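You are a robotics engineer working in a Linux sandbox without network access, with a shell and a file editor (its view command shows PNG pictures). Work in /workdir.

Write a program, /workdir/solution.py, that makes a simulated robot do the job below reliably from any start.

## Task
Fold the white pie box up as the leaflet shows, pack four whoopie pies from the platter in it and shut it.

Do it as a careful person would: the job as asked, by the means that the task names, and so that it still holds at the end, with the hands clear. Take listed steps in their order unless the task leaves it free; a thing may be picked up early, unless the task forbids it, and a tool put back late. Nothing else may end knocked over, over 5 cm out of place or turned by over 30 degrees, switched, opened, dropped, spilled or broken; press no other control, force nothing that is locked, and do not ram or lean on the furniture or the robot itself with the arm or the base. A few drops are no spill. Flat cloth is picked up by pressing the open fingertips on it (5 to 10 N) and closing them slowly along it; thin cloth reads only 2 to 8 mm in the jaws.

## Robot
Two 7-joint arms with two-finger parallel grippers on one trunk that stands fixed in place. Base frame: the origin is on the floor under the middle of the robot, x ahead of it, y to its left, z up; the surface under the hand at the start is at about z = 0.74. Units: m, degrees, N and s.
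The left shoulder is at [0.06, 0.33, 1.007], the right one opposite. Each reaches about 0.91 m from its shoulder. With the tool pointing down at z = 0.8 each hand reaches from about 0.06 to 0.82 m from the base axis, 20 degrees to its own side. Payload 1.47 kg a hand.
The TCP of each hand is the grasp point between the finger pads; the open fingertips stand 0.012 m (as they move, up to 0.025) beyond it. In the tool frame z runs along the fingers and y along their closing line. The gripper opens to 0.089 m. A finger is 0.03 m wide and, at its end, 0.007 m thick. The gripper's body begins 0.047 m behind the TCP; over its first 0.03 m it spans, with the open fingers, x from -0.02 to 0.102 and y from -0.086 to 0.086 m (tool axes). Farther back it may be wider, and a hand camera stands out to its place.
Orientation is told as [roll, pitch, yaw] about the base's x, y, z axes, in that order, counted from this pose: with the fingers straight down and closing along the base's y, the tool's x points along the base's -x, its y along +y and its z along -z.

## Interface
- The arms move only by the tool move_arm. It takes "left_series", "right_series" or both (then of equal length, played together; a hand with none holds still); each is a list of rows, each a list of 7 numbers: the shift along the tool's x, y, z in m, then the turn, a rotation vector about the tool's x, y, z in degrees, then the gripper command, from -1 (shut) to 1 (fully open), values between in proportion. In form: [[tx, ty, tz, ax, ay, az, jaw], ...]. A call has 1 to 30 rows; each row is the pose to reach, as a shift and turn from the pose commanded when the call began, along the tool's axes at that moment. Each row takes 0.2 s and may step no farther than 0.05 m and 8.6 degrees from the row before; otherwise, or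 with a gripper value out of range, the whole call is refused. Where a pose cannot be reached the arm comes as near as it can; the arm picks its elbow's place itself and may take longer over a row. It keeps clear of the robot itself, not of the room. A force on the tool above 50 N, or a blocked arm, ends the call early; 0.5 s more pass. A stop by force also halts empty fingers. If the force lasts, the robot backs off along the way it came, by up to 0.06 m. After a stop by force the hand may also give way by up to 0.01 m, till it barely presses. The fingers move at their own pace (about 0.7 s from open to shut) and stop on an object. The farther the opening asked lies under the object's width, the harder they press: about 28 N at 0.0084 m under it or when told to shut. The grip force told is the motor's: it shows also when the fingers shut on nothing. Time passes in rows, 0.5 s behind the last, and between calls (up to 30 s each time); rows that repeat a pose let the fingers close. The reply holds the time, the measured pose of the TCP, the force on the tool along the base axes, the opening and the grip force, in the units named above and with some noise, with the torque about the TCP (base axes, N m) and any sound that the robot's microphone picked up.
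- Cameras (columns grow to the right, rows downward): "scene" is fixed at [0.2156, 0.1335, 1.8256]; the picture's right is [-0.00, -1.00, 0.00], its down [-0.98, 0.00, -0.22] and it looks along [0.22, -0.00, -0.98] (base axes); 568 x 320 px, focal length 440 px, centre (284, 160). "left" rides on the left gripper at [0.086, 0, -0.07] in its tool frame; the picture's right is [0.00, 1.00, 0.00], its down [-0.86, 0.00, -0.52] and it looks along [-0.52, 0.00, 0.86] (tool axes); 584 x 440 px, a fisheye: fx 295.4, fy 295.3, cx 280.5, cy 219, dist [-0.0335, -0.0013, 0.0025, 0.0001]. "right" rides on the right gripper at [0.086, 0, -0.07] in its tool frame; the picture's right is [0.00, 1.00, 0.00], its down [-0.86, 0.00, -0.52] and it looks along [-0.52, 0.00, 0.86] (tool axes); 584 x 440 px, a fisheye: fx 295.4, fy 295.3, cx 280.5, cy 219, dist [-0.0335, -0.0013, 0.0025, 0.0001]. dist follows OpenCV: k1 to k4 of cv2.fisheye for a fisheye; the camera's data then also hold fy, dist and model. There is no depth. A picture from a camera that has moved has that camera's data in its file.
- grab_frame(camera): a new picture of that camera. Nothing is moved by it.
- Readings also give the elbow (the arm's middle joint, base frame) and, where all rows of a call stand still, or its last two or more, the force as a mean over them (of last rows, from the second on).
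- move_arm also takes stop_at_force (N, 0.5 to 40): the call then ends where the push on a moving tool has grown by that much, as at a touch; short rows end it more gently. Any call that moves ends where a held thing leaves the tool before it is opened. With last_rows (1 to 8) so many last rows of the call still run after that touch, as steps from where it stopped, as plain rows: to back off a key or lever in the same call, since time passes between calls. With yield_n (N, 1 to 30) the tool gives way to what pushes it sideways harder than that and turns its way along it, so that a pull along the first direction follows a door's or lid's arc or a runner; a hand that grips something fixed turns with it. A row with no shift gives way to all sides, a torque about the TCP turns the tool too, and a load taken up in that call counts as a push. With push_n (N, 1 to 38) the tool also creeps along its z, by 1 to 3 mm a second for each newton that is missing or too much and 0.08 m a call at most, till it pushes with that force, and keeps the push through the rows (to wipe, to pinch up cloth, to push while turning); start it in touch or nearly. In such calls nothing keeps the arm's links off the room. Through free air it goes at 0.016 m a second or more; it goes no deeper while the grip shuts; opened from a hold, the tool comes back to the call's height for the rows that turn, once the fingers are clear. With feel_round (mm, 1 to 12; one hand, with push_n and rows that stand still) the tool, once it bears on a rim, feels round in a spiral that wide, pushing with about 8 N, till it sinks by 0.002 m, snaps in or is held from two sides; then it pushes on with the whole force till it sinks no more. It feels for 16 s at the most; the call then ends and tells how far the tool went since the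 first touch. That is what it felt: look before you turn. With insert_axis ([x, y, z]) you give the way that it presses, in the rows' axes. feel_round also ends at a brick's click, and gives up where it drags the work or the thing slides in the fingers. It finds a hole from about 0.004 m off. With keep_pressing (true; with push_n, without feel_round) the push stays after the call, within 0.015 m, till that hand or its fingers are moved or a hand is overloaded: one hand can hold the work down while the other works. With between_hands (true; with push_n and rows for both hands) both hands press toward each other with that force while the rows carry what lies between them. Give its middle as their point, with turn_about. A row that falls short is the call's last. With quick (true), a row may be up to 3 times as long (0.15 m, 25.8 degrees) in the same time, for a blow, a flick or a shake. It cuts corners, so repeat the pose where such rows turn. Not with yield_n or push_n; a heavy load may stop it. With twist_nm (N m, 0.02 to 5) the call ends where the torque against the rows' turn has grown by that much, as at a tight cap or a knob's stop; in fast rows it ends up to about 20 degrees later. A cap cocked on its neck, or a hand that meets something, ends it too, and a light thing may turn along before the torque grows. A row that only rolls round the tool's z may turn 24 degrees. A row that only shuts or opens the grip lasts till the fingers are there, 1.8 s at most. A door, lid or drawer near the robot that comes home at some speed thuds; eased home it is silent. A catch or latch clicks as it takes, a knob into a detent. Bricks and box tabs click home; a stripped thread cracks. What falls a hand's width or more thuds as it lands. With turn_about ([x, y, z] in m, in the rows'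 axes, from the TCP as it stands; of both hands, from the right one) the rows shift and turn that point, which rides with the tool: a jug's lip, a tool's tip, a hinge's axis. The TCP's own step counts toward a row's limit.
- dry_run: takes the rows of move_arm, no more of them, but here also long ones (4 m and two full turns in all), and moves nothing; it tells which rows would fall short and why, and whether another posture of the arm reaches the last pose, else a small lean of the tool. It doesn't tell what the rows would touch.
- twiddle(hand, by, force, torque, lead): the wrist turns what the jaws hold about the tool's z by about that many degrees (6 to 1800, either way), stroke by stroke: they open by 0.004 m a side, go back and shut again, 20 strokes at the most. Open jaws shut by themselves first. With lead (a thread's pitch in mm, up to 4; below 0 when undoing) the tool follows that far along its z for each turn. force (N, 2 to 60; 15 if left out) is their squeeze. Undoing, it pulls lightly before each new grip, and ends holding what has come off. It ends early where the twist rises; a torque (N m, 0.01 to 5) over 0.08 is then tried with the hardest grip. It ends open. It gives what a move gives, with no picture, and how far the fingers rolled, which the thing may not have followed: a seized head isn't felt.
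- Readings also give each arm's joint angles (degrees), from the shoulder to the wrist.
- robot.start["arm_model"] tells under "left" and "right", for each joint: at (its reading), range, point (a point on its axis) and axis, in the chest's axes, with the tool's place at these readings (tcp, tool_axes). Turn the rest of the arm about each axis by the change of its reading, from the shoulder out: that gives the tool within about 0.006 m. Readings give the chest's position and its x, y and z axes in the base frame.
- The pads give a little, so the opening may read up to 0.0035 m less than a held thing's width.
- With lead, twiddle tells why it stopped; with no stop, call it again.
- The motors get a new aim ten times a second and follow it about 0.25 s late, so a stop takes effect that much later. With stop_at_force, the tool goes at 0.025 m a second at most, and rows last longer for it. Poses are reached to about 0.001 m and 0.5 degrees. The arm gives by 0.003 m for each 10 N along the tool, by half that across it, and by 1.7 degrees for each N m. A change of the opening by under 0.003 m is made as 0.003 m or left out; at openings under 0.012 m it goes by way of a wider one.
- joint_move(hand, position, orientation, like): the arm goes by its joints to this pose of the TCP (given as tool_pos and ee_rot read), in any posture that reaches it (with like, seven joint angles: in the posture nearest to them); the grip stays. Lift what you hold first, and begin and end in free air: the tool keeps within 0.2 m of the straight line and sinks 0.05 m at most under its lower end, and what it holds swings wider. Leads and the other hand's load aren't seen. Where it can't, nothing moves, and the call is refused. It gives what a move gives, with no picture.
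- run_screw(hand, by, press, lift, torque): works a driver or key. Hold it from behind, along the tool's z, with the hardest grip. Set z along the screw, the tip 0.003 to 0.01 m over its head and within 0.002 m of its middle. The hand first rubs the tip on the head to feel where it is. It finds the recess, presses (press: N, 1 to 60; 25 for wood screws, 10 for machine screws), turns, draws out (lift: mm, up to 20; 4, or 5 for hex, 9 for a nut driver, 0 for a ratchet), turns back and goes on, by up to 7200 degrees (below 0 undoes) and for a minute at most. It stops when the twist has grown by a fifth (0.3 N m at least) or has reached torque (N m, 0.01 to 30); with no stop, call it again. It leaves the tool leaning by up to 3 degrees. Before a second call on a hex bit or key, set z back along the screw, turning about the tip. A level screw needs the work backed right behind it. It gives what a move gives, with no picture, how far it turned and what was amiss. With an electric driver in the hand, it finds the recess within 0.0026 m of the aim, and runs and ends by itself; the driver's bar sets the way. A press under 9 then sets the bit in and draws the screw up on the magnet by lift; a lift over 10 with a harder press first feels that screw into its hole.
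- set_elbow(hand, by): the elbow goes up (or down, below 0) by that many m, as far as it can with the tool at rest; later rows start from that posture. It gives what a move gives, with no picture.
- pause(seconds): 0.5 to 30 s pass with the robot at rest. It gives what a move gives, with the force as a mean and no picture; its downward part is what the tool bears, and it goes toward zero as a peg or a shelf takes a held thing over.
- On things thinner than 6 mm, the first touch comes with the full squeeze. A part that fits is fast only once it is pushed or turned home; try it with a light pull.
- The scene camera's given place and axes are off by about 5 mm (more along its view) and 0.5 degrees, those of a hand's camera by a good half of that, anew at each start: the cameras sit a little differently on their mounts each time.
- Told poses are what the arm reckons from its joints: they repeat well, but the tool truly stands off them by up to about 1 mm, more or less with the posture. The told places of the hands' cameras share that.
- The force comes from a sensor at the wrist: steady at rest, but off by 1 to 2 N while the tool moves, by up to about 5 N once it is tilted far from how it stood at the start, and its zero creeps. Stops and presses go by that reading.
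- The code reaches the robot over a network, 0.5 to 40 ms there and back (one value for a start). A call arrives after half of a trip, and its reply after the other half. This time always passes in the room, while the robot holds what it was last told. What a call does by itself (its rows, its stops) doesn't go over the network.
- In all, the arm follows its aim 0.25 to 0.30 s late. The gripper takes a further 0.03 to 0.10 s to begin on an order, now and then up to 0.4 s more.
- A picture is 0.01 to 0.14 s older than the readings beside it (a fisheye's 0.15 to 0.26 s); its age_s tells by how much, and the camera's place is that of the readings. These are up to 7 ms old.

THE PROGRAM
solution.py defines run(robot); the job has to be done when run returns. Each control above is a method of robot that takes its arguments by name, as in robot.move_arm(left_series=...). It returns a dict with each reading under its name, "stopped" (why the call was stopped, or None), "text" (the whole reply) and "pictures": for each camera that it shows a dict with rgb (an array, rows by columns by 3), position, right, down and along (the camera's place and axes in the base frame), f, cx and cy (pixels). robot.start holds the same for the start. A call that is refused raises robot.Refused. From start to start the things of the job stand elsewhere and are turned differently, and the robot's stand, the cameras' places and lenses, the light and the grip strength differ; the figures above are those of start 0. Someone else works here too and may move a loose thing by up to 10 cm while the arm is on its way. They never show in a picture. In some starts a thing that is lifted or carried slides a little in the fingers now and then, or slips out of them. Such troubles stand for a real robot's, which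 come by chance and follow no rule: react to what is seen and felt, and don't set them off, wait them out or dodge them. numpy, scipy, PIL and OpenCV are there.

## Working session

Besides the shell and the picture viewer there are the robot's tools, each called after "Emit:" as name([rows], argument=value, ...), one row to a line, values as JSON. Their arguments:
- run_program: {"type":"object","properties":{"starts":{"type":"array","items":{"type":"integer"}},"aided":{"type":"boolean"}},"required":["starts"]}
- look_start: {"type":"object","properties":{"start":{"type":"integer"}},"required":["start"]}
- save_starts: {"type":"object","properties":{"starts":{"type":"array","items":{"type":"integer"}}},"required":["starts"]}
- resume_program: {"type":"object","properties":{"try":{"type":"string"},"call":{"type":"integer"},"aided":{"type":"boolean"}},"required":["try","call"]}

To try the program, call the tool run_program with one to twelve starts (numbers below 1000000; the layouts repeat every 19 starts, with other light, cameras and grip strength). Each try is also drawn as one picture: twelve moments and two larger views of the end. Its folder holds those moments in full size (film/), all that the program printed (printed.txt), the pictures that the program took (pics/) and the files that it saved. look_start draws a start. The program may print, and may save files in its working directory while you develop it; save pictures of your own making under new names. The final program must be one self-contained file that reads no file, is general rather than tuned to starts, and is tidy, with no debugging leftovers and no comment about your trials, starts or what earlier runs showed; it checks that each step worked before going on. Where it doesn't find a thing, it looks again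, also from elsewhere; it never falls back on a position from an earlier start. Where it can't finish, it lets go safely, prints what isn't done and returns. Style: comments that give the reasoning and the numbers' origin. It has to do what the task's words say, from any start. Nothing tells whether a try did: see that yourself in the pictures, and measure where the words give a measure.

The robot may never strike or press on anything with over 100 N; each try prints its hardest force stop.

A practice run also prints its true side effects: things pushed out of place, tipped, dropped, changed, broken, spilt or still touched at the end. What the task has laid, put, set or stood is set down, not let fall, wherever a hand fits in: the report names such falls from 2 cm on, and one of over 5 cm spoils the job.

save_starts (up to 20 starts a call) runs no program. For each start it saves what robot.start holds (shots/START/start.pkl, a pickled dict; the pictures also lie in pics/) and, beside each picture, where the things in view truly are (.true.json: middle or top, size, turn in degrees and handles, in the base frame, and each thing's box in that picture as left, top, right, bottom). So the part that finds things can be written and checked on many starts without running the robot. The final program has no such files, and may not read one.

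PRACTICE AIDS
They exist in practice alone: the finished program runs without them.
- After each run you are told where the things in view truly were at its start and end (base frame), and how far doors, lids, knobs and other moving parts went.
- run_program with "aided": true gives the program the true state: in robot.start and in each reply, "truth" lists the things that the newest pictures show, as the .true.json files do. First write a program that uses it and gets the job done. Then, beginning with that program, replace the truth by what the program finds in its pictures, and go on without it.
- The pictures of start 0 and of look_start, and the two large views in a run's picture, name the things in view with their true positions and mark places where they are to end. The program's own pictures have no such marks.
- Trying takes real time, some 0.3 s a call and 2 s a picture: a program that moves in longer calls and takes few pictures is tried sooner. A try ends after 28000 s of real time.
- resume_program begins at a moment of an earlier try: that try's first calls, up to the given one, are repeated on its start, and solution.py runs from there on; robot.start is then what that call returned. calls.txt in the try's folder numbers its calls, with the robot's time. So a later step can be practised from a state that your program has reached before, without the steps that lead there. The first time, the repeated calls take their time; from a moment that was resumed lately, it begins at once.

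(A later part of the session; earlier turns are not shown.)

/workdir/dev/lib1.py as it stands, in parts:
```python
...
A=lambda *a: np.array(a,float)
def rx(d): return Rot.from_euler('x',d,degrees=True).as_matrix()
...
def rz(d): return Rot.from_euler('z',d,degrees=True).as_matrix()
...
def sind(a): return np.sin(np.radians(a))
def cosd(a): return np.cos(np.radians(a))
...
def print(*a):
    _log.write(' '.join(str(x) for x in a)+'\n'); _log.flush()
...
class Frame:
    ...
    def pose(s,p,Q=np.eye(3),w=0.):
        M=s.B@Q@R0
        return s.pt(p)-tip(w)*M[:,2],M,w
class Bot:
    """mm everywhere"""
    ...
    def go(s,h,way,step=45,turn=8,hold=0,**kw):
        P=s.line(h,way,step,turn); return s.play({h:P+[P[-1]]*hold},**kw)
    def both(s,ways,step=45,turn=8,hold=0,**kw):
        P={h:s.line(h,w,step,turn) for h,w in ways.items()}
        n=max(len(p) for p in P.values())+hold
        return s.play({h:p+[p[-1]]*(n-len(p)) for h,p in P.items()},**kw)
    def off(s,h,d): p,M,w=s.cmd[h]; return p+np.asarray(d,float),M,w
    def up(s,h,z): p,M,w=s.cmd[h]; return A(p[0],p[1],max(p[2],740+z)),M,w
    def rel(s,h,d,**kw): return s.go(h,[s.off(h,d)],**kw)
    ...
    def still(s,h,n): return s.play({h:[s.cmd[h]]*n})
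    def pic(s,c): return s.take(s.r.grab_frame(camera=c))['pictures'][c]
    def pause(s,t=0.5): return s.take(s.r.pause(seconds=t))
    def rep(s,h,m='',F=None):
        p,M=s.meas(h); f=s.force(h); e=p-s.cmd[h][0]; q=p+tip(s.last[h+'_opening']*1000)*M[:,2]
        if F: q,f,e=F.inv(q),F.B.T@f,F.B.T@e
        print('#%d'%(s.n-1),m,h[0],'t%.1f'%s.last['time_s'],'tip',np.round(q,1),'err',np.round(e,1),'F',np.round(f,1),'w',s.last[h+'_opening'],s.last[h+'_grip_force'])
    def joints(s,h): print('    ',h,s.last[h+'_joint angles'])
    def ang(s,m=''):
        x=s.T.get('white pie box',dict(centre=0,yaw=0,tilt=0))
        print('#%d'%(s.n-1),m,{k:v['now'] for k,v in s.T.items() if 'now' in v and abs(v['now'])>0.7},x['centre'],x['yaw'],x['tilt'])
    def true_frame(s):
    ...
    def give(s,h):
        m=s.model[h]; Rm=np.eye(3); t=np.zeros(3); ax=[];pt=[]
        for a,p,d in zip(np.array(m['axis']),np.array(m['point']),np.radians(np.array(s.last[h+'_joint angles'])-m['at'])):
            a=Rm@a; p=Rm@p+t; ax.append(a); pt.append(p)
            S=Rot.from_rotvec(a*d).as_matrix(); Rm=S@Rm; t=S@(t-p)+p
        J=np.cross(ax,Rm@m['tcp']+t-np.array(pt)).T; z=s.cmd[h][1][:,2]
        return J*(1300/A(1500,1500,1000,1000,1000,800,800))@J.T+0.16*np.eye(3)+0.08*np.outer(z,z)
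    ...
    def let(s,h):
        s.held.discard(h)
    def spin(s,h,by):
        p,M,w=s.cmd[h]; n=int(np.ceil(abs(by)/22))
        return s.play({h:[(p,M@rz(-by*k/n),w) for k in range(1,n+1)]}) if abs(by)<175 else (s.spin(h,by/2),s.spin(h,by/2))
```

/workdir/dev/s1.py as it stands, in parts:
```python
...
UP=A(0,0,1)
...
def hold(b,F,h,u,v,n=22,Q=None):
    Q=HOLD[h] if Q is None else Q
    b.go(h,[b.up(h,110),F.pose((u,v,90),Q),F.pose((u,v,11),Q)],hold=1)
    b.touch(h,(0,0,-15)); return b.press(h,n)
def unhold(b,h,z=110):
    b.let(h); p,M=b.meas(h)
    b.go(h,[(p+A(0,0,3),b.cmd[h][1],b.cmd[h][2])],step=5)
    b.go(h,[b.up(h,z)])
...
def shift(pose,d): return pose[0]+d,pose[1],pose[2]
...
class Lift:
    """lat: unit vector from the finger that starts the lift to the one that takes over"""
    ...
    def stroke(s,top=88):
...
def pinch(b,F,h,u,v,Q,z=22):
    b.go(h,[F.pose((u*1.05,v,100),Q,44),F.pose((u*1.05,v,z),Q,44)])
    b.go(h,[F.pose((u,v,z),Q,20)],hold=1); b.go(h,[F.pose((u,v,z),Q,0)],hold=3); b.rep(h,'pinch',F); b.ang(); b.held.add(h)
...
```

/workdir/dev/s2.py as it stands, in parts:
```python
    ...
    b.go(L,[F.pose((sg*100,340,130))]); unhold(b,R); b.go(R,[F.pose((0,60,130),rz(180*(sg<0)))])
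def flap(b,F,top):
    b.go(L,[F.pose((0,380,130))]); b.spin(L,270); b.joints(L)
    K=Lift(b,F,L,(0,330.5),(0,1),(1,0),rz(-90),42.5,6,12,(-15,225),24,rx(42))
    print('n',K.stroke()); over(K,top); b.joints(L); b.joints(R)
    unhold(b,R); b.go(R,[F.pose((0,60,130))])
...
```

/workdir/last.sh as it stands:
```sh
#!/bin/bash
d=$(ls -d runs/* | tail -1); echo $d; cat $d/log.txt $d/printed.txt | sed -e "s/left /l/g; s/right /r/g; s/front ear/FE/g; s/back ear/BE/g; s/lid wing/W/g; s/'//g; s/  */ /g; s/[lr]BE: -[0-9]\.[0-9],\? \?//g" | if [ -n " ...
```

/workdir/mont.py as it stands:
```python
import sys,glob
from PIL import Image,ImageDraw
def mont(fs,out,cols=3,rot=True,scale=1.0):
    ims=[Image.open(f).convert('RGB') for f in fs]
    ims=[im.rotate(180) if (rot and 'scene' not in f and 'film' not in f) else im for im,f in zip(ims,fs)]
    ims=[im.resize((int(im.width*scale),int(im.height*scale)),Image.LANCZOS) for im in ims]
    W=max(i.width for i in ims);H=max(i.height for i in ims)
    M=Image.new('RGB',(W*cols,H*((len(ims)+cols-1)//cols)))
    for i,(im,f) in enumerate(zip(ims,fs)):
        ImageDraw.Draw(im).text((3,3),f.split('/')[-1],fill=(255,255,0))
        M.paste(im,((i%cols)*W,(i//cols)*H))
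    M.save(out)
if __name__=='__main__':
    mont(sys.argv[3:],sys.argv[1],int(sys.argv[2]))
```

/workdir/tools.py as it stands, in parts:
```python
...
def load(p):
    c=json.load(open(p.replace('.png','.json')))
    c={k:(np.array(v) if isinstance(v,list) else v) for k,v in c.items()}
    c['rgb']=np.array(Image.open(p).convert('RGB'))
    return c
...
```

```bash
cd /workdir; ./last.sh 200 x;  d=$(ls -d runs/* | tail -1); python mont.py /tmp/m.png 3 $(ls $d/pics/*right.png | tail -4) $(ls $d/pics/*scene.png | tail -1)
```

```text
runs/032_start0
 l[67.8, -90.2, -92.1, 128.8, -62.4, 80.3, -166.2]
#4 a20 g0 l t407.3 tip [ 0.5 305.1 70. ] err [0.4 0.1 0. ] F [0.5 1.6 0.5] w 0.0 22.9
#4 {lid flap: 100.5, lid: 5.0, rW: 92.6, lW: 92.1, } [0.42, 0.129, 0.741] 0.0 0
#5 a35 g0 l t408.8 tip [ 0.2 279.1 120.5] err [0.1 0.1 0.9] F [0.7 2.3 0.4] w 0.0 22.6
#5 {lid flap: 100.5, lid: 7.0, rW: 92.6, lW: 92.1, } [0.42, 0.129, 0.741] 0.0 0
#6 a50 g0 l t410.3 tip [ 0.2 241.7 161.7] err [ 0.1 -0.3 0. ] F [-0. 1.4 -0.1] w 0.0 22.5
#6 {lid flap: 100.5, lid: 9.2, rW: 92.6, lW: 92.1, } [0.42, 0.129, 0.743] 0.0 1
#7 a65 g0 l t411.8 tip [ 0.6 195.3 193.5] err [0.5 0. 0.6] F [0.3 1.9 0.5] w 0.0 22.9
#7 {lid flap: 100.5, lid: 11.7, rW: 92.6, lW: 92.1, } [0.42, 0.13, 0.745] -1.0 2
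#8 a80 g0 l t413.4 tip [ 0.5 141.3 210.7] err [ 0.4 -0.3 0.7] F [0.2 2.3 0.2] w 0.0 22.4
#8 {lid flap: 100.5, lid: 14.6, rW: 92.6, lW: 92.1, } [0.42, 0.13, 0.745] -1.0 2
#9 a90 g0 l t414.7 tip [ 0.3 104.8 213.3] err [0.3 0.6 0.6] F [0.3 2.3 0.5] w 0.0 23.1
#9 {lid flap: 100.5, lid: 16.1, rW: 92.6, lW: 92.1, } [0.42, 0.13, 0.745] -1.0 2
#10 a90 g15 l t416.0 tip [ 0.5 61.6 207.2] err [ 0.5 -0.4 0.2] F [0.6 2.1 0.3] w 0.0 22.2
#10 {lid flap: 100.5, lid: 16.1, rW: 92.6, lW: 92.1, } [0.42, 0.13, 0.744] -1.0 2
#11 a90 g30 l t417.3 tip [ 1.1 23.3 191.6] err [1.1 0.8 0.5] F [0.1 2.5 0.9] w 0.0 22.5
#11 {lid flap: 100.5, lid: 27.9, rW: 92.6, lW: 92.1, } [0.421, 0.129, 0.744] -1.0 1
#12 a90 g45 l t418.6 tip [ 0.5 -10.9 165.6] err [0.4 0.4 0.3] F [0.2 2.3 1.1] w 0.0 22.8
#12 {lid flap: 100.4, lid: 43.6, rW: 92.6, lW: 92.1, } [0.42, 0.129, 0.743] 0.0 1
#14 a90 g60 l t420.0 tip [ 0.8 -36.7 131.7] err [0.8 0.3 0.2] F [0.3 1.5 1.4] w 0.0 22.0
#14 {lid flap: 100.2, lid: 59.4, rW: 92.6, lW: 92.1, back wall: 90.5, rBE: 90.0, lBE: 90.0} [0.42, 0.129, 0.741] 0.0 0
#15 a90 g70 l t421.1 tip [ 1.1 -47.4 108.2] err [ 1. 0.8 -0. ] F [0.4 1.8 1.1] w 0.0 22.4
#15 {lid flap: 100.1, lid: 69.2, rW: 92.6, lW: 92.1, back wall: 90.5, rBE: 90.0, lBE: 90.0} [0.421, 0.129, 0.741] 0.0 0
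#17 a90 g76 l t422.2 tip [ 0.9 -53. 93.3] err [ 0.8 0. -0.2] F [0.6 1.6 1.3] w 0.0 22.6
#17 {lid flap: 100.0, lid: 75.3, rW: 92.6, lW: 92.1, back wall: 90.5, rBE: 90.0, lBE: 90.0} [0.421, 0.129, 0.741] 0.0 0
#18 a90 g80 l t423.2 tip [ 1.1 -54.9 83.9] err [1. 0.5 0.5] F [0.5 1.5 1. ] w 0.0 22.4
#18 {lid flap: 100.0, lid: 79.0, rW: 92.6, lW: 92.1, back wall: 90.5, rBE: 90.0, lBE: 90.0} [0.421, 0.129, 0.741] 0.0 0
#20 a90 g85 l t424.1 tip [ 0.9 -57.2 71. ] err [0.9 0.3 0.4] F [0.5 1.2 1.4] w 0.0 23.3
#20 {lid flap: 99.9, lid: 84.0, rW: 92.6, lW: 92.1, back wall: 90.5, rBE: 90.0, lBE: 90.0} [0.421, 0.129, 0.741] 0.0 0
#21 a90 g88 l t425.0 tip [ 0.8 -57.7 62.9] err [0.8 0.5 0. ] F [0.5 1.1 1.2] w 0.0 23.3
#21 {lid flap: 99.9, lid: 87.2, rW: 92.6, lW: 92.1, back wall: 90.4, rBE: 89.9, lBE: 89.9} [0.421, 0.129, 0.741] 0.0 0
#22 a90 g90 l t425.9 tip [ 0.7 -57.9 57.9] err [0.7 0.6 0.2] F [-0. 1.5 1.3] w 0.0 22.9
#22 {lid flap: 99.8, lid: 89.0, rW: 92.6, lW: 92.1, back wall: 90.4, rBE: 89.9, lBE: 89.9} [0.421, 0.129, 0.741] 0.0 0
#24 a90 g91 l t426.9 tip [ 0.9 -57.9 55.3] err [0.9 0.6 0.2] F [0.5 1.4 1.3] w 0.0 22.9
#24 {lid flap: 99.8, lid: 90.1, rW: 92.6, lW: 92.1, back wall: 90.4, rBE: 89.9, lBE: 89.9} [0.421, 0.129, 0.741] 0.0 0
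#25 a90 g92 l t427.8 tip [ 0.9 -57.8 52.9] err [0.9 0.8 0.4] F [0.1 1.5 1.5] w 0.0 23.2
#25 {lid flap: 99.8, lid: 90.9, rW: 92.6, lW: 92.1, back wall: 90.4, rBE: 89.9, lBE: 89.9} [0.421, 0.129, 0.741] 0.0 0
#25 stop r t427.8 tip [ -0.4 -104.4 21.8] err [-0.5 0.1 -0.2] F [ 0. -0.5 -0.3] w 0.0 22.6
#26 held l t431.3 tip [ 0.9 -57.8 52.9] err [0.9 0.8 0.4] F [0.2 1.6 1.4] w 0.0 22.4
#26 {lid flap: 99.8, lid: 91.0, rW: 92.6, lW: 92.1, back wall: 90.4, rBE: 89.9, lBE: 89.9} [0.421, 0.129, 0.741] 0.0 0
#27 10 {lid flap: 99.8, lid: 87.9, rW: 92.5, lW: 92.0, back wall: 89.9, rBE: 89.6, lBE: 89.6} [0.421, 0.129, 0.741] 0.0 0
#28 free {lid flap: 99.8, lid: 54.4, rW: 92.4, lW: 92.0, lBE: 86.6, rBE: 86.6} [0.421, 0.129, 0.741] 0.0 0
#32 SHUT {lid flap: 95.9, lid: 39.0, rW: 92.4, lW: 92.0, back wall: 32.1, rBE: 84.0} [0.421, 0.129, 0.741] 0.0 0
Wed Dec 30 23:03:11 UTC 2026
```

View /tmp/m.png

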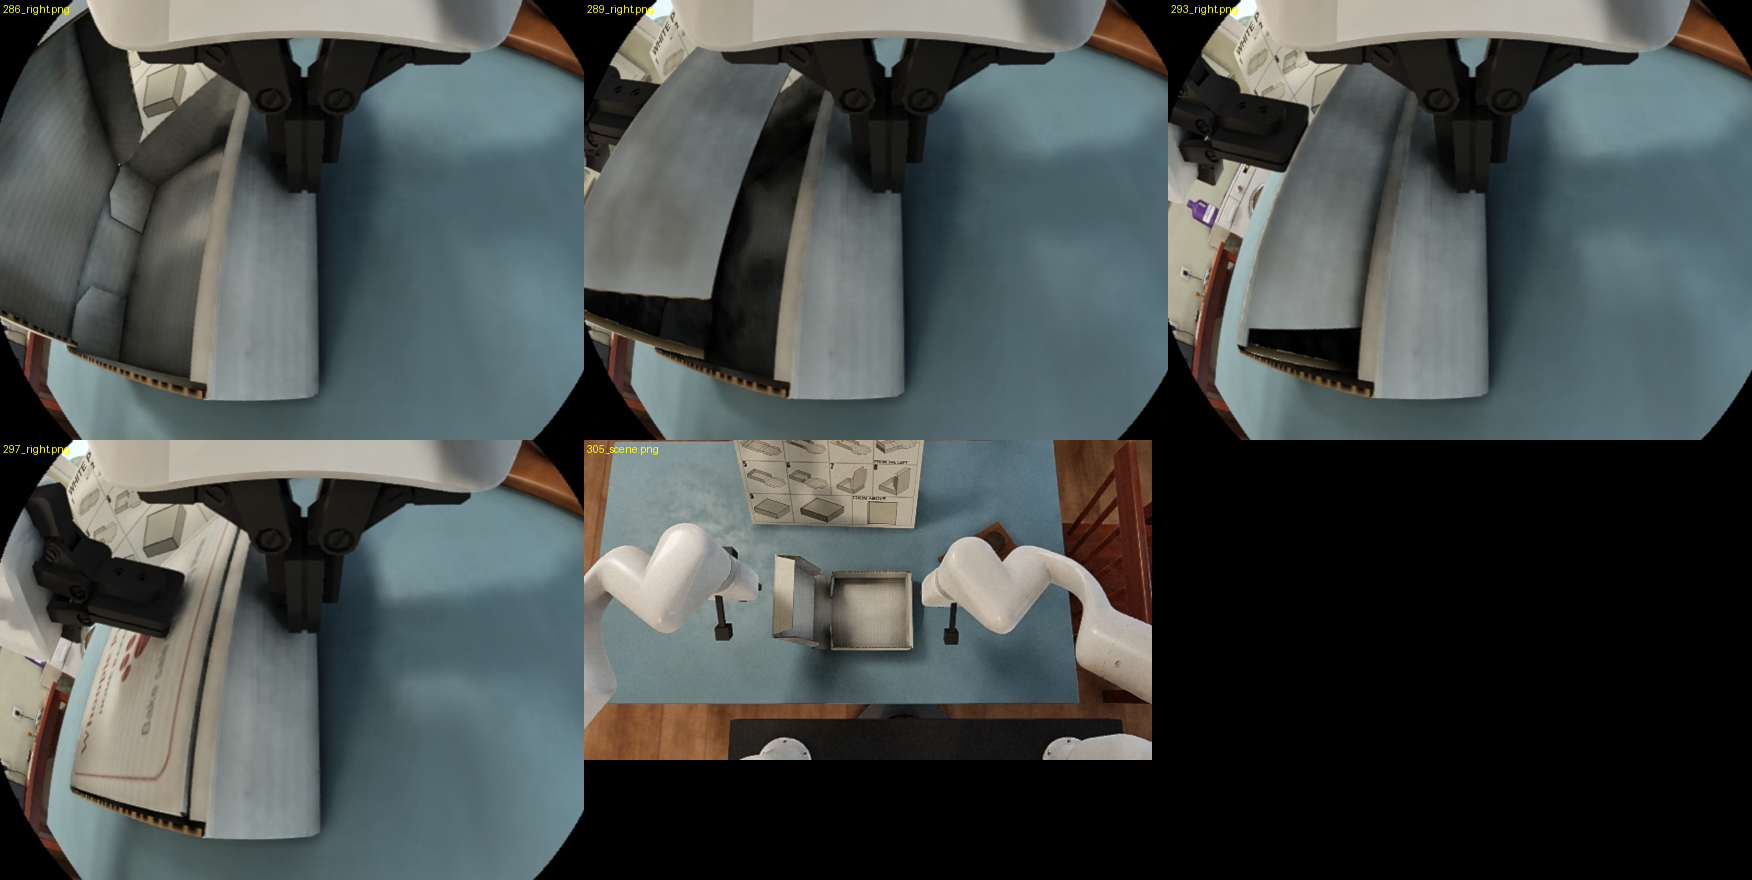

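```bash
cd /workdir; sed -n '190,194p' runs/030_start0/calls.txt; python - <<'E'
s=open('dev/s2.py').read()
s=s[:s.index('def flap')]+'''def flap(b,F):
    b.go(L,[F.pose((0,380,130))]); b.spin(L,270); b.joints(L)
    K=Lift(b,F,L,(0,330.5),(0,1),(1,0),rz(-90),42.5,6,12,(-15,225),24,rx(42))
    print('n',K.stroke()); b.go(L,[F.pose((0,400,30),rz(-90),40),F.pose((0,400,110),rz(-90),40)])
    unhold(b,R); b.go(R,[F.pose((0,60,130))])
def lid_up(b,F):
    hold(b,F,R,0,10,18)
    pinch(b,F,L,87,270,rx(-25)@rz(-90),20)
    H=A(0,96.5,1.5)
    P=lambda a,w=0,e=0: F.pose(H+rx(a)@(A(87,270,20+e)-H),rx(a-25)@rz(-90),w)
    b.go(L,[P(a) for a in range(5,90,5)]+[P(88)],step=20,hold=12); b.rep(L,'up',F); b.pic('scene'); b.ang(); b.joints(L)
    b.go(L,[P(a) for a in range(80,30,-5)],step=20,hold=1); b.rep(L,'down',F); b.ang()
    b.go(L,[P(35,30)],hold=2); b.let(L); b.go(L,[P(35,30,90)]); b.ang()
    unhold(b,R); b.go(R,[F.pose((0,-150,130))])
def corner(F,p,t,sg):
    """narrow face pushing toward sg*v, p = leading corner"""
    return F.pose(A(*p)-sg*15*A(0,cosd(t),sind(t)),rx(t)@rz(90*sg),0)
def shut(b,F):
    def lidpt(a,g,s,d):
        k=a+g
        return A(0,96.5+51.2*cosd(a),1.5+51.2*sind(a))+s*A(0,cosd(k),sind(k))+d*A(0,-sind(k),cosd(k))
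    def flappt(g,f,r=26): return lidpt(90,g,182.8+r*cosd(f)+1.5*sind(f),r*sind(f)-1.5*cosd(f))
    P=lambda a,g,r,t: corner(F,lidpt(a,g,r,-1.5),t,-1)
    b.spin(R,-270)
    b.go(R,[corner(F,(0,-115,100),15,1),corner(F,(0,-108,30),15,1),corner(F,(0,-98,30),15,1)]); b.joints(R)
    b.go(L,[corner(F,(0,400,220),-10,-1),corner(F,(0,385,45),-30,-1),P(10,0,168,-30)]); b.joints(L)
    b.go(L,[P(a,g,r,-30) for a,g,r in ((20,0,168),(35,0,166),(50,0,165),(65,0,164),(80,0,162),(90,0,160),(90,15,157),(90,30,155))]+[P(90,45,153,-24)],step=15,hold=1); b.rep(L,'g45',F); b.pic('scene'); b.ang()
    b.go(R,[corner(F,(0,-150,40),12,1),corner(F,(0,-150,170),12,1)])
    b.go(L,[P(90,54,152,-20),P(90,62,152,-16)],step=15,hold=1); b.rep(L,'g62',F); b.ang()
    b.go(R,[corner(F,flappt(62,45)+A(0,0,25),12,1)]); b.go(R,[corner(F,flappt(63,51),12,1)],step=8,hold=1); b.rep(R,'take',F); b.pic('right'); b.ang(); b.held.add(R)
    b.go(L,[b.off(L,(0,10,20))],step=8); b.go(L,[corner(F,(0,120,130),-16,-1),corner(F,(0,112,44),-16,-1)]); b.go(L,[corner(F,(0,98,44),-16,-1)],step=5,hold=1); b.rep(L,'back',F); b.pic('right'); b.ang()
    CL,CR=b.give(L),b.give(R); back=b.cmd[L]
    for g,f in ((63,60),(63,70),(63,80),(64,90),(66,100),(70,104),(74,104),(77,103),(80,101)):
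        n=6.5*min(1,(f-45)/50); k=F.B@A(0,sind(g),-cosd(g))*n
        b.both({R:[shift(corner(F,flappt(g,f),12,1),CR@k)],L:[shift(back,-CL@(k*A(1,1,0)))]},step=4,hold=1); b.rep(R,'g%d f%d'%(g,f),F); b.rep(L,'',F); b.ang()
    b.pic('right')
    b.both({R:[shift(corner(F,flappt(80,97),12,1),F.B@A(0,-8,0))],L:[back]},step=3,hold=2); b.ang('let go'); b.let(R)
    b.go(R,[b.off(R,(0,-10,0)),b.off(R,(0,-10,45)),F.pose((0,-62,105),rz(90))]); b.pic('right'); b.ang('wait')
    for z in (80,70,62,57,54,53):
        b.go(R,[F.pose((0,-66,z),rz(90))],step=4,hold=1); b.rep(R,'z%d'%z,F); b.ang()
    b.still(R,10); b.go(R,[F.pose((0,-66,70),rz(90))],step=4,hold=2); b.ang('off')
    b.go(L,[b.off(L,(0,20,0)),F.pose((0,200,160),rz(-90))]); b.go(R,[F.pose((0,-130,160),rz(90))]); b.pic('right'); b.pic('scene'); b.ang('free')
'''
open('dev/s2.py','w').write(s)
E
cat > dev/r.py <<'E'
def run(robot):
    b=Bot(robot); b.pic('scene'); F=b.true_frame()
    flap(b,F); b.pic('scene'); b.ang('FLAP'); F=b.true_frame()
    lid_up(b,F); b.pic('scene'); b.pause(); b.ang('LID UP'); F=b.true_frame()
    shut(b,F); b.pause(20); b.pic('scene'); b.ang('SHUT')
E
cat dev/lib1.py dev/s1.py dev/s2.py dev/r.py > solution.py
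```

```text
190 330.1 s move_arm
191 330.1 s grab_frame
192 331.2 s pause
193 332.4 s move_arm
194 334.4 s move_arm
```

Emit:
resume_program(try="030_start0", call=192, aided=true)

```text
start 0: the program ran to its end; ended at 464 s after 76 calls; force stops 0; side effects: none; picture: runs/033_start0/film.png
truly, at the start (base frame, m): white pie box middle [0.443, 0.244, 0.741], turned -5.0 degrees; whoopie pie middle [0.549, -0.105, 0.766], turned 172.0 degrees; white pie box inside top [0.443, 0.246, 0.743], turned -5.0 degrees; whoopie pie middle [0.598, -0.183, 0.766], turned 102.0 degrees; whoopie pie middle [0.476, -0.151, 0.766], turned -118.0 degrees; whoopie pie middle [0.525, -0.229, 0.766], turned 32.0 degrees; white pie box front wall middle [0.431, 0.122, 0.741], turned to -0.0 degrees (shut 90.0, open 0.0); white pie box wall top middle [0.428, 0.093, 0.741], turned to -0.0 degrees (shut 90.0, open 0.0); platter middle [0.537, -0.167, 0.746], turned 32.0 degrees; white pie box inner wall middle [0.426, 0.065, 0.741], turned to 0.0 degrees (shut 90.0, open 0.0); white pie box right front ear middle [0.548, 0.111, 0.741], turned to -0.0 degrees (shut 90.0, open 0.0); white pie box left front ear middle [0.315, 0.133, 0.741], turned to -0.0 degrees (shut 90.0, open 0.0); white pie box right side middle [0.559, 0.233, 0.741], turned to 0.0 degrees (shut 90.0, open 0.0); white pie box left side middle [0.326, 0.255, 0.741], turned to 0.0 degrees (shut 90.0, open 0.0); white pie box back wall middle [0.454, 0.366, 0.741], turned to -0.0 degrees (shut 90.0, open 0.0); leaflet middle [0.745, 0.223, 0.873], turned -92.0 degrees
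truly, at the end (base frame, m): white pie box middle [0.42, 0.128, 0.742], turned 0.0 degrees; whoopie pie middle [0.549, -0.105, 0.766], turned 172.0 degrees; white pie box inside top [0.42, 0.13, 0.743], turned 0.0 degrees; whoopie pie middle [0.598, -0.183, 0.766], turned 102.0 degrees; whoopie pie middle [0.476, -0.151, 0.766], turned -118.0 degrees; whoopie pie middle [0.525, -0.229, 0.766], turned 32.0 degrees; white pie box wall top middle [0.419, 0.035, 0.793], turned to 84.4 degrees (shut 90.0, open 0.0); white pie box lid flap middle [0.419, 0.043, 0.77], turned to 87.0 degrees (shut 90.0, open 0.0); white pie box front wall middle [0.419, 0.031, 0.767], turned to 89.5 degrees (shut 90.0, open 0.0); white pie box inner wall middle [0.419, 0.039, 0.768], turned to 94.8 degrees (shut 90.0, open 0.0); white pie box right front ear middle [0.481, 0.034, 0.767], turned to 89.6 degrees (shut 90.0, open 0.0); white pie box left front ear middle [0.356, 0.035, 0.767], turned to 89.6 degrees (shut 90.0, open 0.0); white pie box lid middle [0.42, 0.135, 0.792], turned to 92.8 degrees (shut 90.0, open 0.0); white pie box back wall middle [0.42, 0.226, 0.767], turned to 87.5 degrees (shut 90.0, open 0.0); white pie box right back ear middle [0.484, 0.221, 0.767], turned to 89.6 degrees (shut 90.0, open 0.0); white pie box left back ear middle [0.357, 0.222, 0.767], turned to 89.6 degrees (shut 90.0, open 0.0)
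truly, parts that move: white pie box front wall turns from 90 (shut) to 0 (open) degrees: -0 at the start, -0 to 89.5 on the way, 89.5 at the end; white pie box wall top turns from 90 (shut) to 0 (open) degrees: -0 at the start, -0 to 84.4 on the way, 84.4 at the end; white pie box inner wall turns from 90 (shut) to 0 (open) degrees: 0 at the start, 0 to 94.8 on the way, 94.8 at the end; white pie box right front ear turns from 90 (shut) to 0 (open) degrees: -0 at the start, -0 to 89.6 on the way, 89.6 at the end; white pie box left front ear turns from 90 (shut) to 0 (open) degrees: -0 at the start, -0 to 89.6 on the way, 89.6 at the end; white pie box right side turns from 90 (shut) to 0 (open) degrees: 0 at the start, 0 to 89.3 on the way, 89.3 at the end; white pie box left side turns from 90 (shut) to 0 (open) degrees: 0 at the start, 0 to 88.9 on the way, 88.9 at the end; white pie box back wall turns from 90 (shut) to 0 (open) degrees: -0 at the start, -0 to 90.5 on the way, 87.5 at the end
```

```bash
cd /workdir; ./last.sh 200 x;  d=$(ls -d runs/* | tail -1); python mont.py /tmp/m.png 3 $(ls $d/pics/*right.png | tail -5) $(ls $d/pics/*scene.png | tail -1)
```

```text
runs/033_start0
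 l[19.0, -9.5, -44.4, 136.9, -8.8, 50.2, 70.4]
#6 table l t339.8 tip [ 0.5 398.9 -0.1] err [0. 0. 0.] F [0.2 0.7 0.4] w 0.0402 0.0
#9 press r t345.4 tip [406.5 354.2 746.1] err [ 4.1 6.6 22.9] F [ 1.1 -1.1 22.6] w 0.0 22.2
#10 lift l t347.2 tip [ -0.9 390.7 -0. ] err [-0.5 7.5 2.6] F [-0.9 14.5 3.3] w 0.0402 0.6
#10 {lW: 92.1, rW: 92.6, lBE: 84.3, rBE: 83.5, } [0.421, 0.131, 0.742] 0.0 0
 ds 0.10420638050921102
#11 lift l t352.5 tip [ -0.2 348.3 32.4] err [0. 2. 1.3] F [1.1 4.3 0.4] w 0.0402 0.0
#11 {lid flap: 91.7, lW: 92.1, rW: 92.6, lBE: 84.3, rBE: 83.5, } [0.421, 0.131, 0.742] 0.0 0
#12 lift l t354.2 tip [ -0.3 388.9 15.9] err [-0.2 -0.5 0.1] F [ 0.8 0.4 -0.7] w 0.0402 0.1
#12 {lid flap: 44.8, lW: 92.1, rW: 92.6, lBE: 84.3, rBE: 83.5, } [0.421, 0.131, 0.742] 0.0 0
n 3.6047329277115834
#17 FLAP {lid flap: 44.8, lBE: 84.3, rBE: 83.5, } [0.421, 0.13, 0.742] 0.0 0
#20 press r t364.7 tip [420.4 140.7 744.2] err [3.2 3.9 9.6] F [ 1.1 1.3 13.6] w 0.0 22.3
#23 pinch l t369.0 tip [ 86.8 270.3 20.4] err [-0.2 0.4 0.7] F [1.1 1.4 2.7] w 0.0027 25.0
#23 {rW: 90.1, lid flap: 44.8} [0.421, 0.131, 0.741] 0.0 0
#24 up l t375.6 tip [ 85.9 84.5 175.8] err [-1.1 0.1 0.1] F [-1.7 2.7 -0.4] w 0.0027 24.8
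#25 {rW: 90.1, back wall: 85.9, lid: 2.7, } [0.421, 0.131, 0.741] 0.0 0
 l[66.9, 35.9, -34.4, 96.6, -31.4, 92.3, 131.3]
#26 down l t378.5 tip [ 87.4 228. 116.5] err [ 0.3 -0.1 0.6] F [2.4 1.9 2.1] w 0.0031 24.4
#26 {rW: 90.2, lid: 1.3, lid flap: 44.8} [0.421, 0.131, 0.741] 0.0 0
#28 {lBE: 84.4, rBE: 83.6, back wall: 31.2} [0.421, 0.131, 0.741] 0.0 0
#33 LID UP {rW: 90.3, lid flap: 44.8, rBE: 83.6, lW: 92.1, } [0.421, 0.13, 0.741] 0.0 0
 r[10.9, 19.8, 29.5, 131.7, 5.5, 21.5, 123.6]
 l[81.2, -35.1, -113.9, 132.6, -8.9, 49.5, 64.4]
#39 g45 l t402.4 tip [ -0.6 3.2 154.4] err [-0.6 0.1 -1.5] F [-0. 2.4 0.8] w 0.0 22.5
#40 {lid: 44.5, lid flap: 44.8, rW: 90.3, lW: 92.0, } [0.42, 0.131, 0.742] 0.0 0
#42 g62 l t405.4 tip [ 0.2 -22.2 119.9] err [ 0.2 0.3 -1.3] F [0.4 0.9 0.9] w 0.0 21.3
#42 {lid: 60.6, lid flap: 44.8, rW: 90.3, lW: 92.0, } [0.42, 0.126, 0.741] 0.0 0
#44 take r t408.6 tip [ -0.2 -105.5 122.7] err [-0.1 -0. -0.7] F [0.5 0. 0.5] w 0.0 22.3
#45 {lid flap: 45.3, lid: 63.8, rW: 90.3, lW: 92.0, } [0.42, 0.13, 0.741] 0.0 0
#48 back l t413.0 tip [ 0.1 113.6 38.7] err [ 0.1 1.1 -1.1] F [0.2 1.8 0. ] w 0.0 21.7
#49 {lid flap: 46.0, back wall: 90.4, rBE: 89.9, lBE: 89.9, lid: 63.3, } [0.42, 0.132, 0.741] 0.0 0
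#50 g63 f60 r t414.2 tip [ 0.4 -103.6 118.6] err [ 0.9 -0.7 -0.8] F [ 0. -1.6 1.1] w 0.0 21.9
#50 l t414.2 tip [ 0.1 112.9 38.5] err [ 0.2 1.3 -1.4] F [0.1 3.1 0. ] w 0.0 22.2
#50 {lid flap: 57.6, back wall: 90.4, rBE: 89.9, lBE: 89.9, lid: 63.2, } [0.42, 0.132, 0.741] 0.0 0
#51 g63 f70 r t415.3 tip [ -0.8 -100.5 115.5] err [ 0. -0.8 0. ] F [-0.1 -2.6 1.3] w 0.0 22.4
#51 l t415.3 tip [ 0.2 112.5 38.4] err [ 0.4 1.5 -1.5] F [0.2 4.1 0.1] w 0.0 22.2
#51 {lid flap: 69.7, back wall: 90.0, rBE: 89.6, lBE: 89.6, lid: 63.3, } [0.42, 0.131, 0.741] -1.0 0
#52 g63 f80 r t416.4 tip [ -0.2 -96.9 112.2] err [ 1. -0.9 0.1] F [-0.4 -2.9 1.6] w 0.0 21.8
#52 l t416.4 tip [ 0.2 112. 38.4] err [ 0.4 1.6 -1.6] F [ 0.7 4.5 -0.1] w 0.0 22.1
#52 {lid flap: 80.8, back wall: 89.8, rBE: 89.6, lBE: 89.6, lid: 63.5, } [0.42, 0.131, 0.741] 0.0 0
#53 g64 f90 r t417.5 tip [ -0. -94.3 106.4] err [ 1.4 -1.6 0.1] F [-0.4 -3.8 2.1] w 0.0 22.3
#53 l t417.5 tip [ -0.1 111.4 38.6] err [ 0.2 1.6 -1.4] F [0.5 5.2 0.1] w 0.0 21.8
#53 {lid flap: 93.0, back wall: 89.6, rBE: 89.6, lBE: 89.6, lid: 64.7, } [0.42, 0.13, 0.742] 0.0 0
#54 g66 f100 r t418.9 tip [ -1.2 -91.8 98.2] err [ 0.4 -1.8 -0.2] F [ 0.5 -4. 1.9] w 0.0 21.8
#54 l t418.9 tip [ -0.1 111.5 38.6] err [ 0.2 2. -1.4] F [0.3 5.3 0.2] w 0.0 22.0
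#54 {lid flap: 103.2, back wall: 89.6, rBE: 89.6, lBE: 89.6, lid: 66.9, } [0.419, 0.13, 0.742] -1.0 0
#55 g70 f104 r t420.4 tip [ -1.1 -92.6 85.6] err [ 0.4 -1.5 -0.4] F [ 0. -3.5 1.6] w 0.0 22.1
#55 l t420.4 tip [ 0. 111.4 38.8] err [ 0.3 2. -1.2] F [0.5 5. 0.2] w 0.0 22.4
#55 {lid flap: 109.1, back wall: 89.5, rBE: 89.6, lBE: 89.6, lid: 71.0} [0.419, 0.13, 0.742] -1.0 0
#56 g74 f104 r t422.0 tip [ -1.1 -94.5 73.7] err [ 0.3 -1.4 -0.2] F [ 0.4 -3. 1. ] w 0.0 21.8
#56 l t422.0 tip [ 0.1 111.1 38.8] err [ 0.5 1.8 -1.2] F [0.6 4.4 0.1] w 0.0 21.4
#56 {lid flap: 109.5, back wall: 89.4, rBE: 89.6, lBE: 89.6, lid: 74.8} [0.419, 0.129, 0.742] -1.0 0
#57 g77 f103 r t423.3 tip [ -1.5 -96.3 64.7] err [-0.1 -1.8 -0.1] F [ 0.2 -2.5 0.8] w 0.0 21.7
#57 l t423.3 tip [ 0. 111. 38.7] err [ 0.4 1.7 -1.3] F [0.5 4.3 0.2] w 0.0 21.9
#57 {lid flap: 108.2, back wall: 89.5, rBE: 89.6, lBE: 89.6, lid: 77.7} [0.419, 0.129, 0.742] -1.0 0
#58 g80 f101 r t424.6 tip [ -1.1 -97.8 54.3] err [ 0.1 -2. -1.4] F [ 0.5 -2.8 0.6] w 0.0 22.7
#58 l t424.6 tip [ 0.1 110.9 38.7] err [ 0.5 1.7 -1.3] F [0.5 4.2 0.1] w 0.0 21.4
#58 {lid flap: 106.5, back wall: 89.4, rBE: 89.6, lBE: 89.6, lid: 81.0} [0.419, 0.129, 0.742] -1.0 0
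#60 let go {lid flap: 91.4, back wall: 86.6, rBE: 89.3, lBE: 89.3, lid: 82.6, rW: 90.3} [0.42, 0.129, 0.742] 0.0 0
#62 wait {back wall: 86.6, lid flap: 91.4, rBE: 89.3, lBE: 89.3, lid: 82.6, } [0.42, 0.129, 0.742] 0.0 0
#63 z80 r t430.4 tip [ 0.2 -66.4 80. ] err [ 0.2 -0.4 -0. ] F [0.3 0.2 0.2] w 0.0 22.4
#63 {back wall: 86.9, lid flap: 91.2, rBE: 89.4, lBE: 89.4, lid: 85.0, } [0.42, 0.128, 0.742] 0.0 0
#64 z70 r t431.7 tip [ 0.9 -66.7 69.5] err [ 0.9 -0.7 -0.5] F [0.4 0.4 0.7] w 0.0 22.0
#64 {back wall: 87.1, lid flap: 90.3, rBE: 89.4, lBE: 89.4, lid: 87.8, } [0.42, 0.128, 0.741] 0.0 0
#65 z62 r t432.8 tip [ 0.2 -66.4 62.2] err [ 0.2 -0.4 0.2] F [0.6 0. 0.8] w 0.0 22.2
#65 {back wall: 87.3, lid flap: 89.1, rBE: 89.5, lid: 90.0, lBE: 89.5, } [0.42, 0.128, 0.741] 0.0 0
#66 z57 r t433.9 tip [ -0.1 -66.3 56.8] err [-0.1 -0.3 -0.2] F [ 0.5 -0.1 1. ] w 0.0 22.0
#66 {back wall: 87.5, lid flap: 87.9, lid: 91.6, rBE: 89.5, lBE: 89.5, } [0.42, 0.128, 0.741] 0.0 0
#67 z54 r t435.0 tip [ -0.1 -66.2 53.9] err [-0.1 -0.2 -0.1] F [0.5 0.4 1.2] w 0.0 22.1
#67 {back wall: 87.5, lid flap: 87.2, lid: 92.5, rBE: 89.6, lBE: 89.6, } [0.42, 0.128, 0.741] 0.0 0
#68 z53 r t435.9 tip [ 0.2 -66.6 53.5] err [ 0.2 -0.6 0.5] F [0.4 0.5 1.3] w 0.0 21.9
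#68 {back wall: 87.5, lid flap: 87.0, lid: 92.7, rBE: 89.6, lBE: 89.6, } [0.42, 0.128, 0.741] 0.0 0
#70 off {back wall: 87.5, lid flap: 87.0, rBE: 89.6, lBE: 89.6, lid: 92.8, } [0.42, 0.128, 0.742] 0.0 0
#74 free {lid flap: 87.0, lid: 92.8, back wall: 87.5, rBE: 89.6, lBE: 89.6} [0.42, 0.128, 0.742] 0.0 0
#76 SHUT {lid flap: 87.0, lid: 92.8, back wall: 87.5, rBE: 89.6, lBE: 89.6} [0.42, 0.128, 0.742] 0.0 0
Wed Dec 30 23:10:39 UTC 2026
```

View /tmp/m.png

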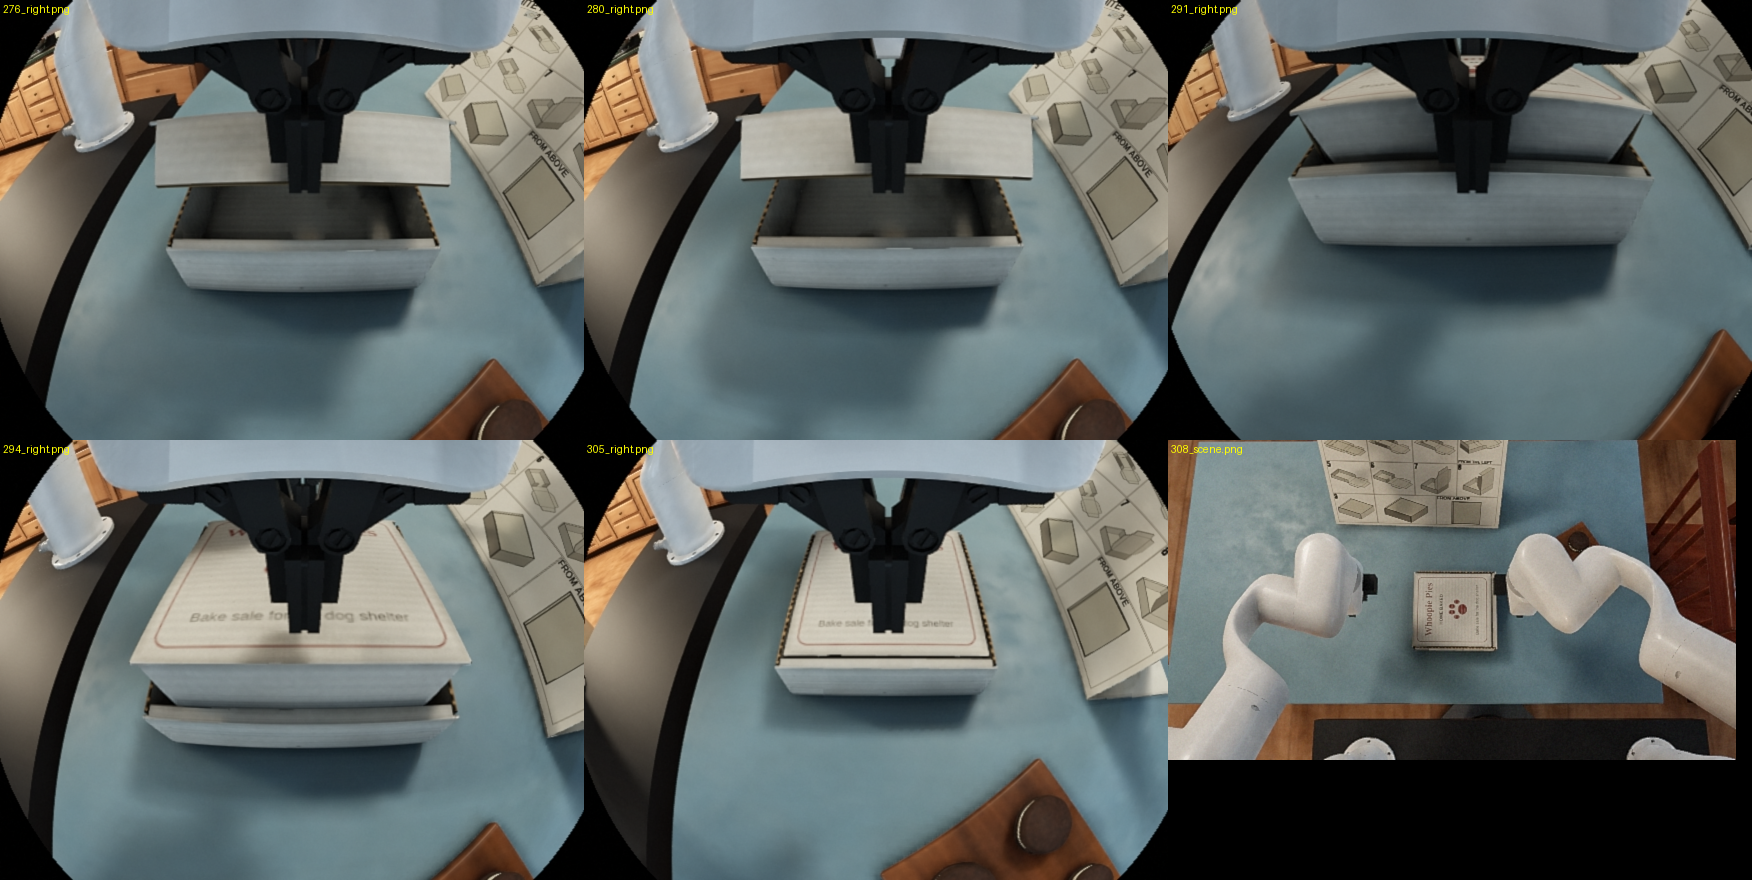

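```bash
cd /workdir; python - <<'E'
import json,glob,numpy as np
for s in range(19):
    for f in glob.glob(f'shots/{s}/pics/*scene.true.json'):
        t=json.load(open(f)); t=t['things'] if isinstance(t,dict) else t
        P=[x for x in t if x['name']=='whoopie pie']; Q=[x for x in t if x['name']=='platter']
        if Q:
            c=np.array(Q[0]['centre'][:2]);a=np.radians(Q[0]['yaw']);Rm=np.array([[np.cos(a),np.sin(a)],[-np.sin(a),np.cos(a)]])
            print(s,Q[0]['size'],[(np.round(Rm@(np.array(p['centre'][:2])-c)*1000).tolist(),p['size']) for p in P])
print(P[0])
E
sed -n '223,227p' runs/033_start0/calls.txt
cat > dev/r.py <<'E'
def run(robot):
    b=Bot(robot); b.pic('scene'); F=b.true_frame(); h=R
    pies=[A(549,-105),A(598,-183),A(476,-151),A(525,-229)]
    for c,ws in zip(pies,((61,58,55,52),(60,57,54,51),(62,59,56,53,50),(61,58,55,52,49,46))):
        K=Frame(*c,-13)
        b.go(h,[b.up(h,110),K.pose((0,0,100),w=72),K.pose((0,0,17),w=72)],step=25,hold=2); b.rep(h,'down',K)
        for w in ws:
            b.go(h,[K.pose((0,0,17),w=w)],hold=3); b.rep(h,'w%d'%w,K)
        b.pic('right'); f0=b.pause(1)[h+'_wrist_force']
        b.rel(h,(0,0,30),step=10,hold=3); b.rep(h,'up',K); print(f0,b.pause(1)[h+'_wrist_force']); b.pic('right'); print([p['centre'] for p in b.pies],b.pies[0])
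        b.rel(h,(0,0,-30),step=10,hold=1); b.go(h,[K.pose((0,0,17),w=72)],hold=2)
    b.go(h,[b.up(h,110)]); b.pic('right')
E
cat dev/lib1.py dev/s1.py dev/s2.py dev/r.py > solution.py
```

```text
0 [0.175, 0.19, 0.012] [([43.0, 46.0], [0.054, 0.054, 0.028]), ([43.0, -46.0], [0.054, 0.054, 0.028]), ([-43.0, 46.0], [0.054, 0.054, 0.028]), ([-43.0, -46.0], [0.054, 0.054, 0.028])]
1 [0.175, 0.19, 0.012] [([42.0, 46.0], [0.054, 0.054, 0.028]), ([-44.0, -46.0], [0.054, 0.054, 0.028]), ([-44.0, 46.0], [0.054, 0.054, 0.028]), ([43.0, -46.0], [0.054, 0.054, 0.028])]
2 [0.175, 0.19, 0.012] [([-43.0, -46.0], [0.054, 0.054, 0.028]), ([43.0, 45.0], [0.054, 0.054, 0.028]), ([43.0, -47.0], [0.054, 0.054, 0.028]), ([-42.0, 45.0], [0.054, 0.054, 0.028])]
3 [0.175, 0.19, 0.012] [([-43.0, 46.0], [0.054, 0.054, 0.028]), ([43.0, -46.0], [0.054, 0.054, 0.028]), ([-43.0, -46.0], [0.054, 0.054, 0.028]), ([42.0, 47.0], [0.054, 0.054, 0.028])]
4 [0.175, 0.19, 0.012] [([44.0, 46.0], [0.054, 0.054, 0.028]), ([-43.0, -45.0], [0.054, 0.054, 0.028]), ([43.0, -46.0], [0.054, 0.054, 0.028]), ([-43.0, 46.0], [0.054, 0.054, 0.028])]
5 [0.175, 0.19, 0.012] [([43.0, 46.0], [0.054, 0.054, 0.028]), ([-42.0, -46.0], [0.054, 0.054, 0.028]), ([43.0, -47.0], [0.054, 0.054, 0.028]), ([-43.0, 46.0], [0.054, 0.054, 0.028])]
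6 [0.175, 0.19, 0.012] [([42.0, 46.0], [0.054, 0.054, 0.028]), ([43.0, -46.0], [0.054, 0.054, 0.028]), ([-43.0, 46.0], [0.054, 0.054, 0.028]), ([-43.0, -46.0], [0.054, 0.054, 0.028])]
8 [0.175, 0.19, 0.012] [([43.0, 47.0], [0.054, 0.054, 0.028]), ([44.0, -46.0], [0.054, 0.054, 0.028]), ([-44.0, 46.0], [0.054, 0.054, 0.028]), ([-43.0, -47.0], [0.054, 0.054, 0.028])]
9 [0.175, 0.19, 0.012] [([43.0, 45.0], [0.054, 0.054, 0.028]), ([43.0, -46.0], [0.054, 0.054, 0.028]), ([-42.0, -46.0], [0.054, 0.054, 0.028]), ([-42.0, 46.0], [0.054, 0.054, 0.028])]
10 [0.175, 0.19, 0.012] [([44.0, -46.0], [0.054, 0.054, 0.028]), ([-43.0, -47.0], [0.054, 0.054, 0.028]), ([-42.0, 46.0], [0.054, 0.054, 0.028]), ([43.0, 46.0], [0.054, 0.054, 0.028])]
11 [0.175, 0.19, 0.012] [([-43.0, -47.0], [0.054, 0.054, 0.028]), ([43.0, 46.0], [0.054, 0.054, 0.028]), ([44.0, -46.0], [0.054, 0.054, 0.028]), ([-44.0, 46.0], [0.054, 0.054, 0.028])]
12 [0.175, 0.19, 0.012] [([44.0, 46.0], [0.054, 0.054, 0.028]), ([-42.0, 46.0], [0.054, 0.054, 0.028]), ([-43.0, -45.0], [0.054, 0.054, 0.028]), ([43.0, -46.0], [0.054, 0.054, 0.028])]
13 [0.175, 0.19, 0.012] [([43.0, -47.0], [0.054, 0.054, 0.028]), ([43.0, 46.0], [0.054, 0.054, 0.028]), ([-42.0, -46.0], [0.054, 0.054, 0.028]), ([-43.0, 47.0], [0.054, 0.054, 0.028])]
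14 [0.175, 0.19, 0.012] [([-43.0, 46.0], [0.054, 0.054, 0.028]), ([-44.0, -46.0], [0.054, 0.054, 0.028]), ([43.0, -46.0], [0.054, 0.054, 0.028]), ([43.0, 45.0], [0.054, 0.054, 0.028])]
15 [0.175, 0.19, 0.012] [([-43.0, 46.0], [0.054, 0.054, 0.028]), ([-43.0, -47.0], [0.054, 0.054, 0.028]), ([43.0, -46.0], [0.054, 0.054, 0.028]), ([43.0, 47.0], [0.054, 0.054, 0.028])]
16 [0.175, 0.19, 0.012] [([43.0, 45.0], [0.054, 0.054, 0.028]), ([-43.0, -46.0], [0.054, 0.054, 0.028]), ([-43.0, 46.0], [0.054, 0.054, 0.028]), ([42.0, -46.0], [0.054, 0.054, 0.028])]
17 [0.175, 0.19, 0.012] [([43.0, -46.0], [0.054, 0.054, 0.028]), ([-43.0, -46.0], [0.054, 0.054, 0.028]), ([43.0, 46.0], [0.054, 0.054, 0.028]), ([-43.0, 46.0], [0.054, 0.054, 0.028])]
18 [0.175, 0.19, 0.012] [([44.0, 46.0], [0.054, 0.054, 0.028]), ([-43.0, -46.0], [0.054, 0.054, 0.028]), ([-43.0, 46.0], [0.054, 0.054, 0.028]), ([43.0, -46.0], [0.054, 0.054, 0.028])]
{'name': 'whoopie pie', 'centre': [0.406, -0.194, 0.766], 'size': [0.054, 0.054, 0.028], 'yaw': -11.0, 'tilt': 0, 'foot_top_z': [0.752, 0.78], 'box': [369, 191, 386, 208]}
223 385.4 s move_arm
224 385.4 s grab_frame
225 386.4 s pause
226 388.4 s move_arm
227 390.3 s move_arm
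```

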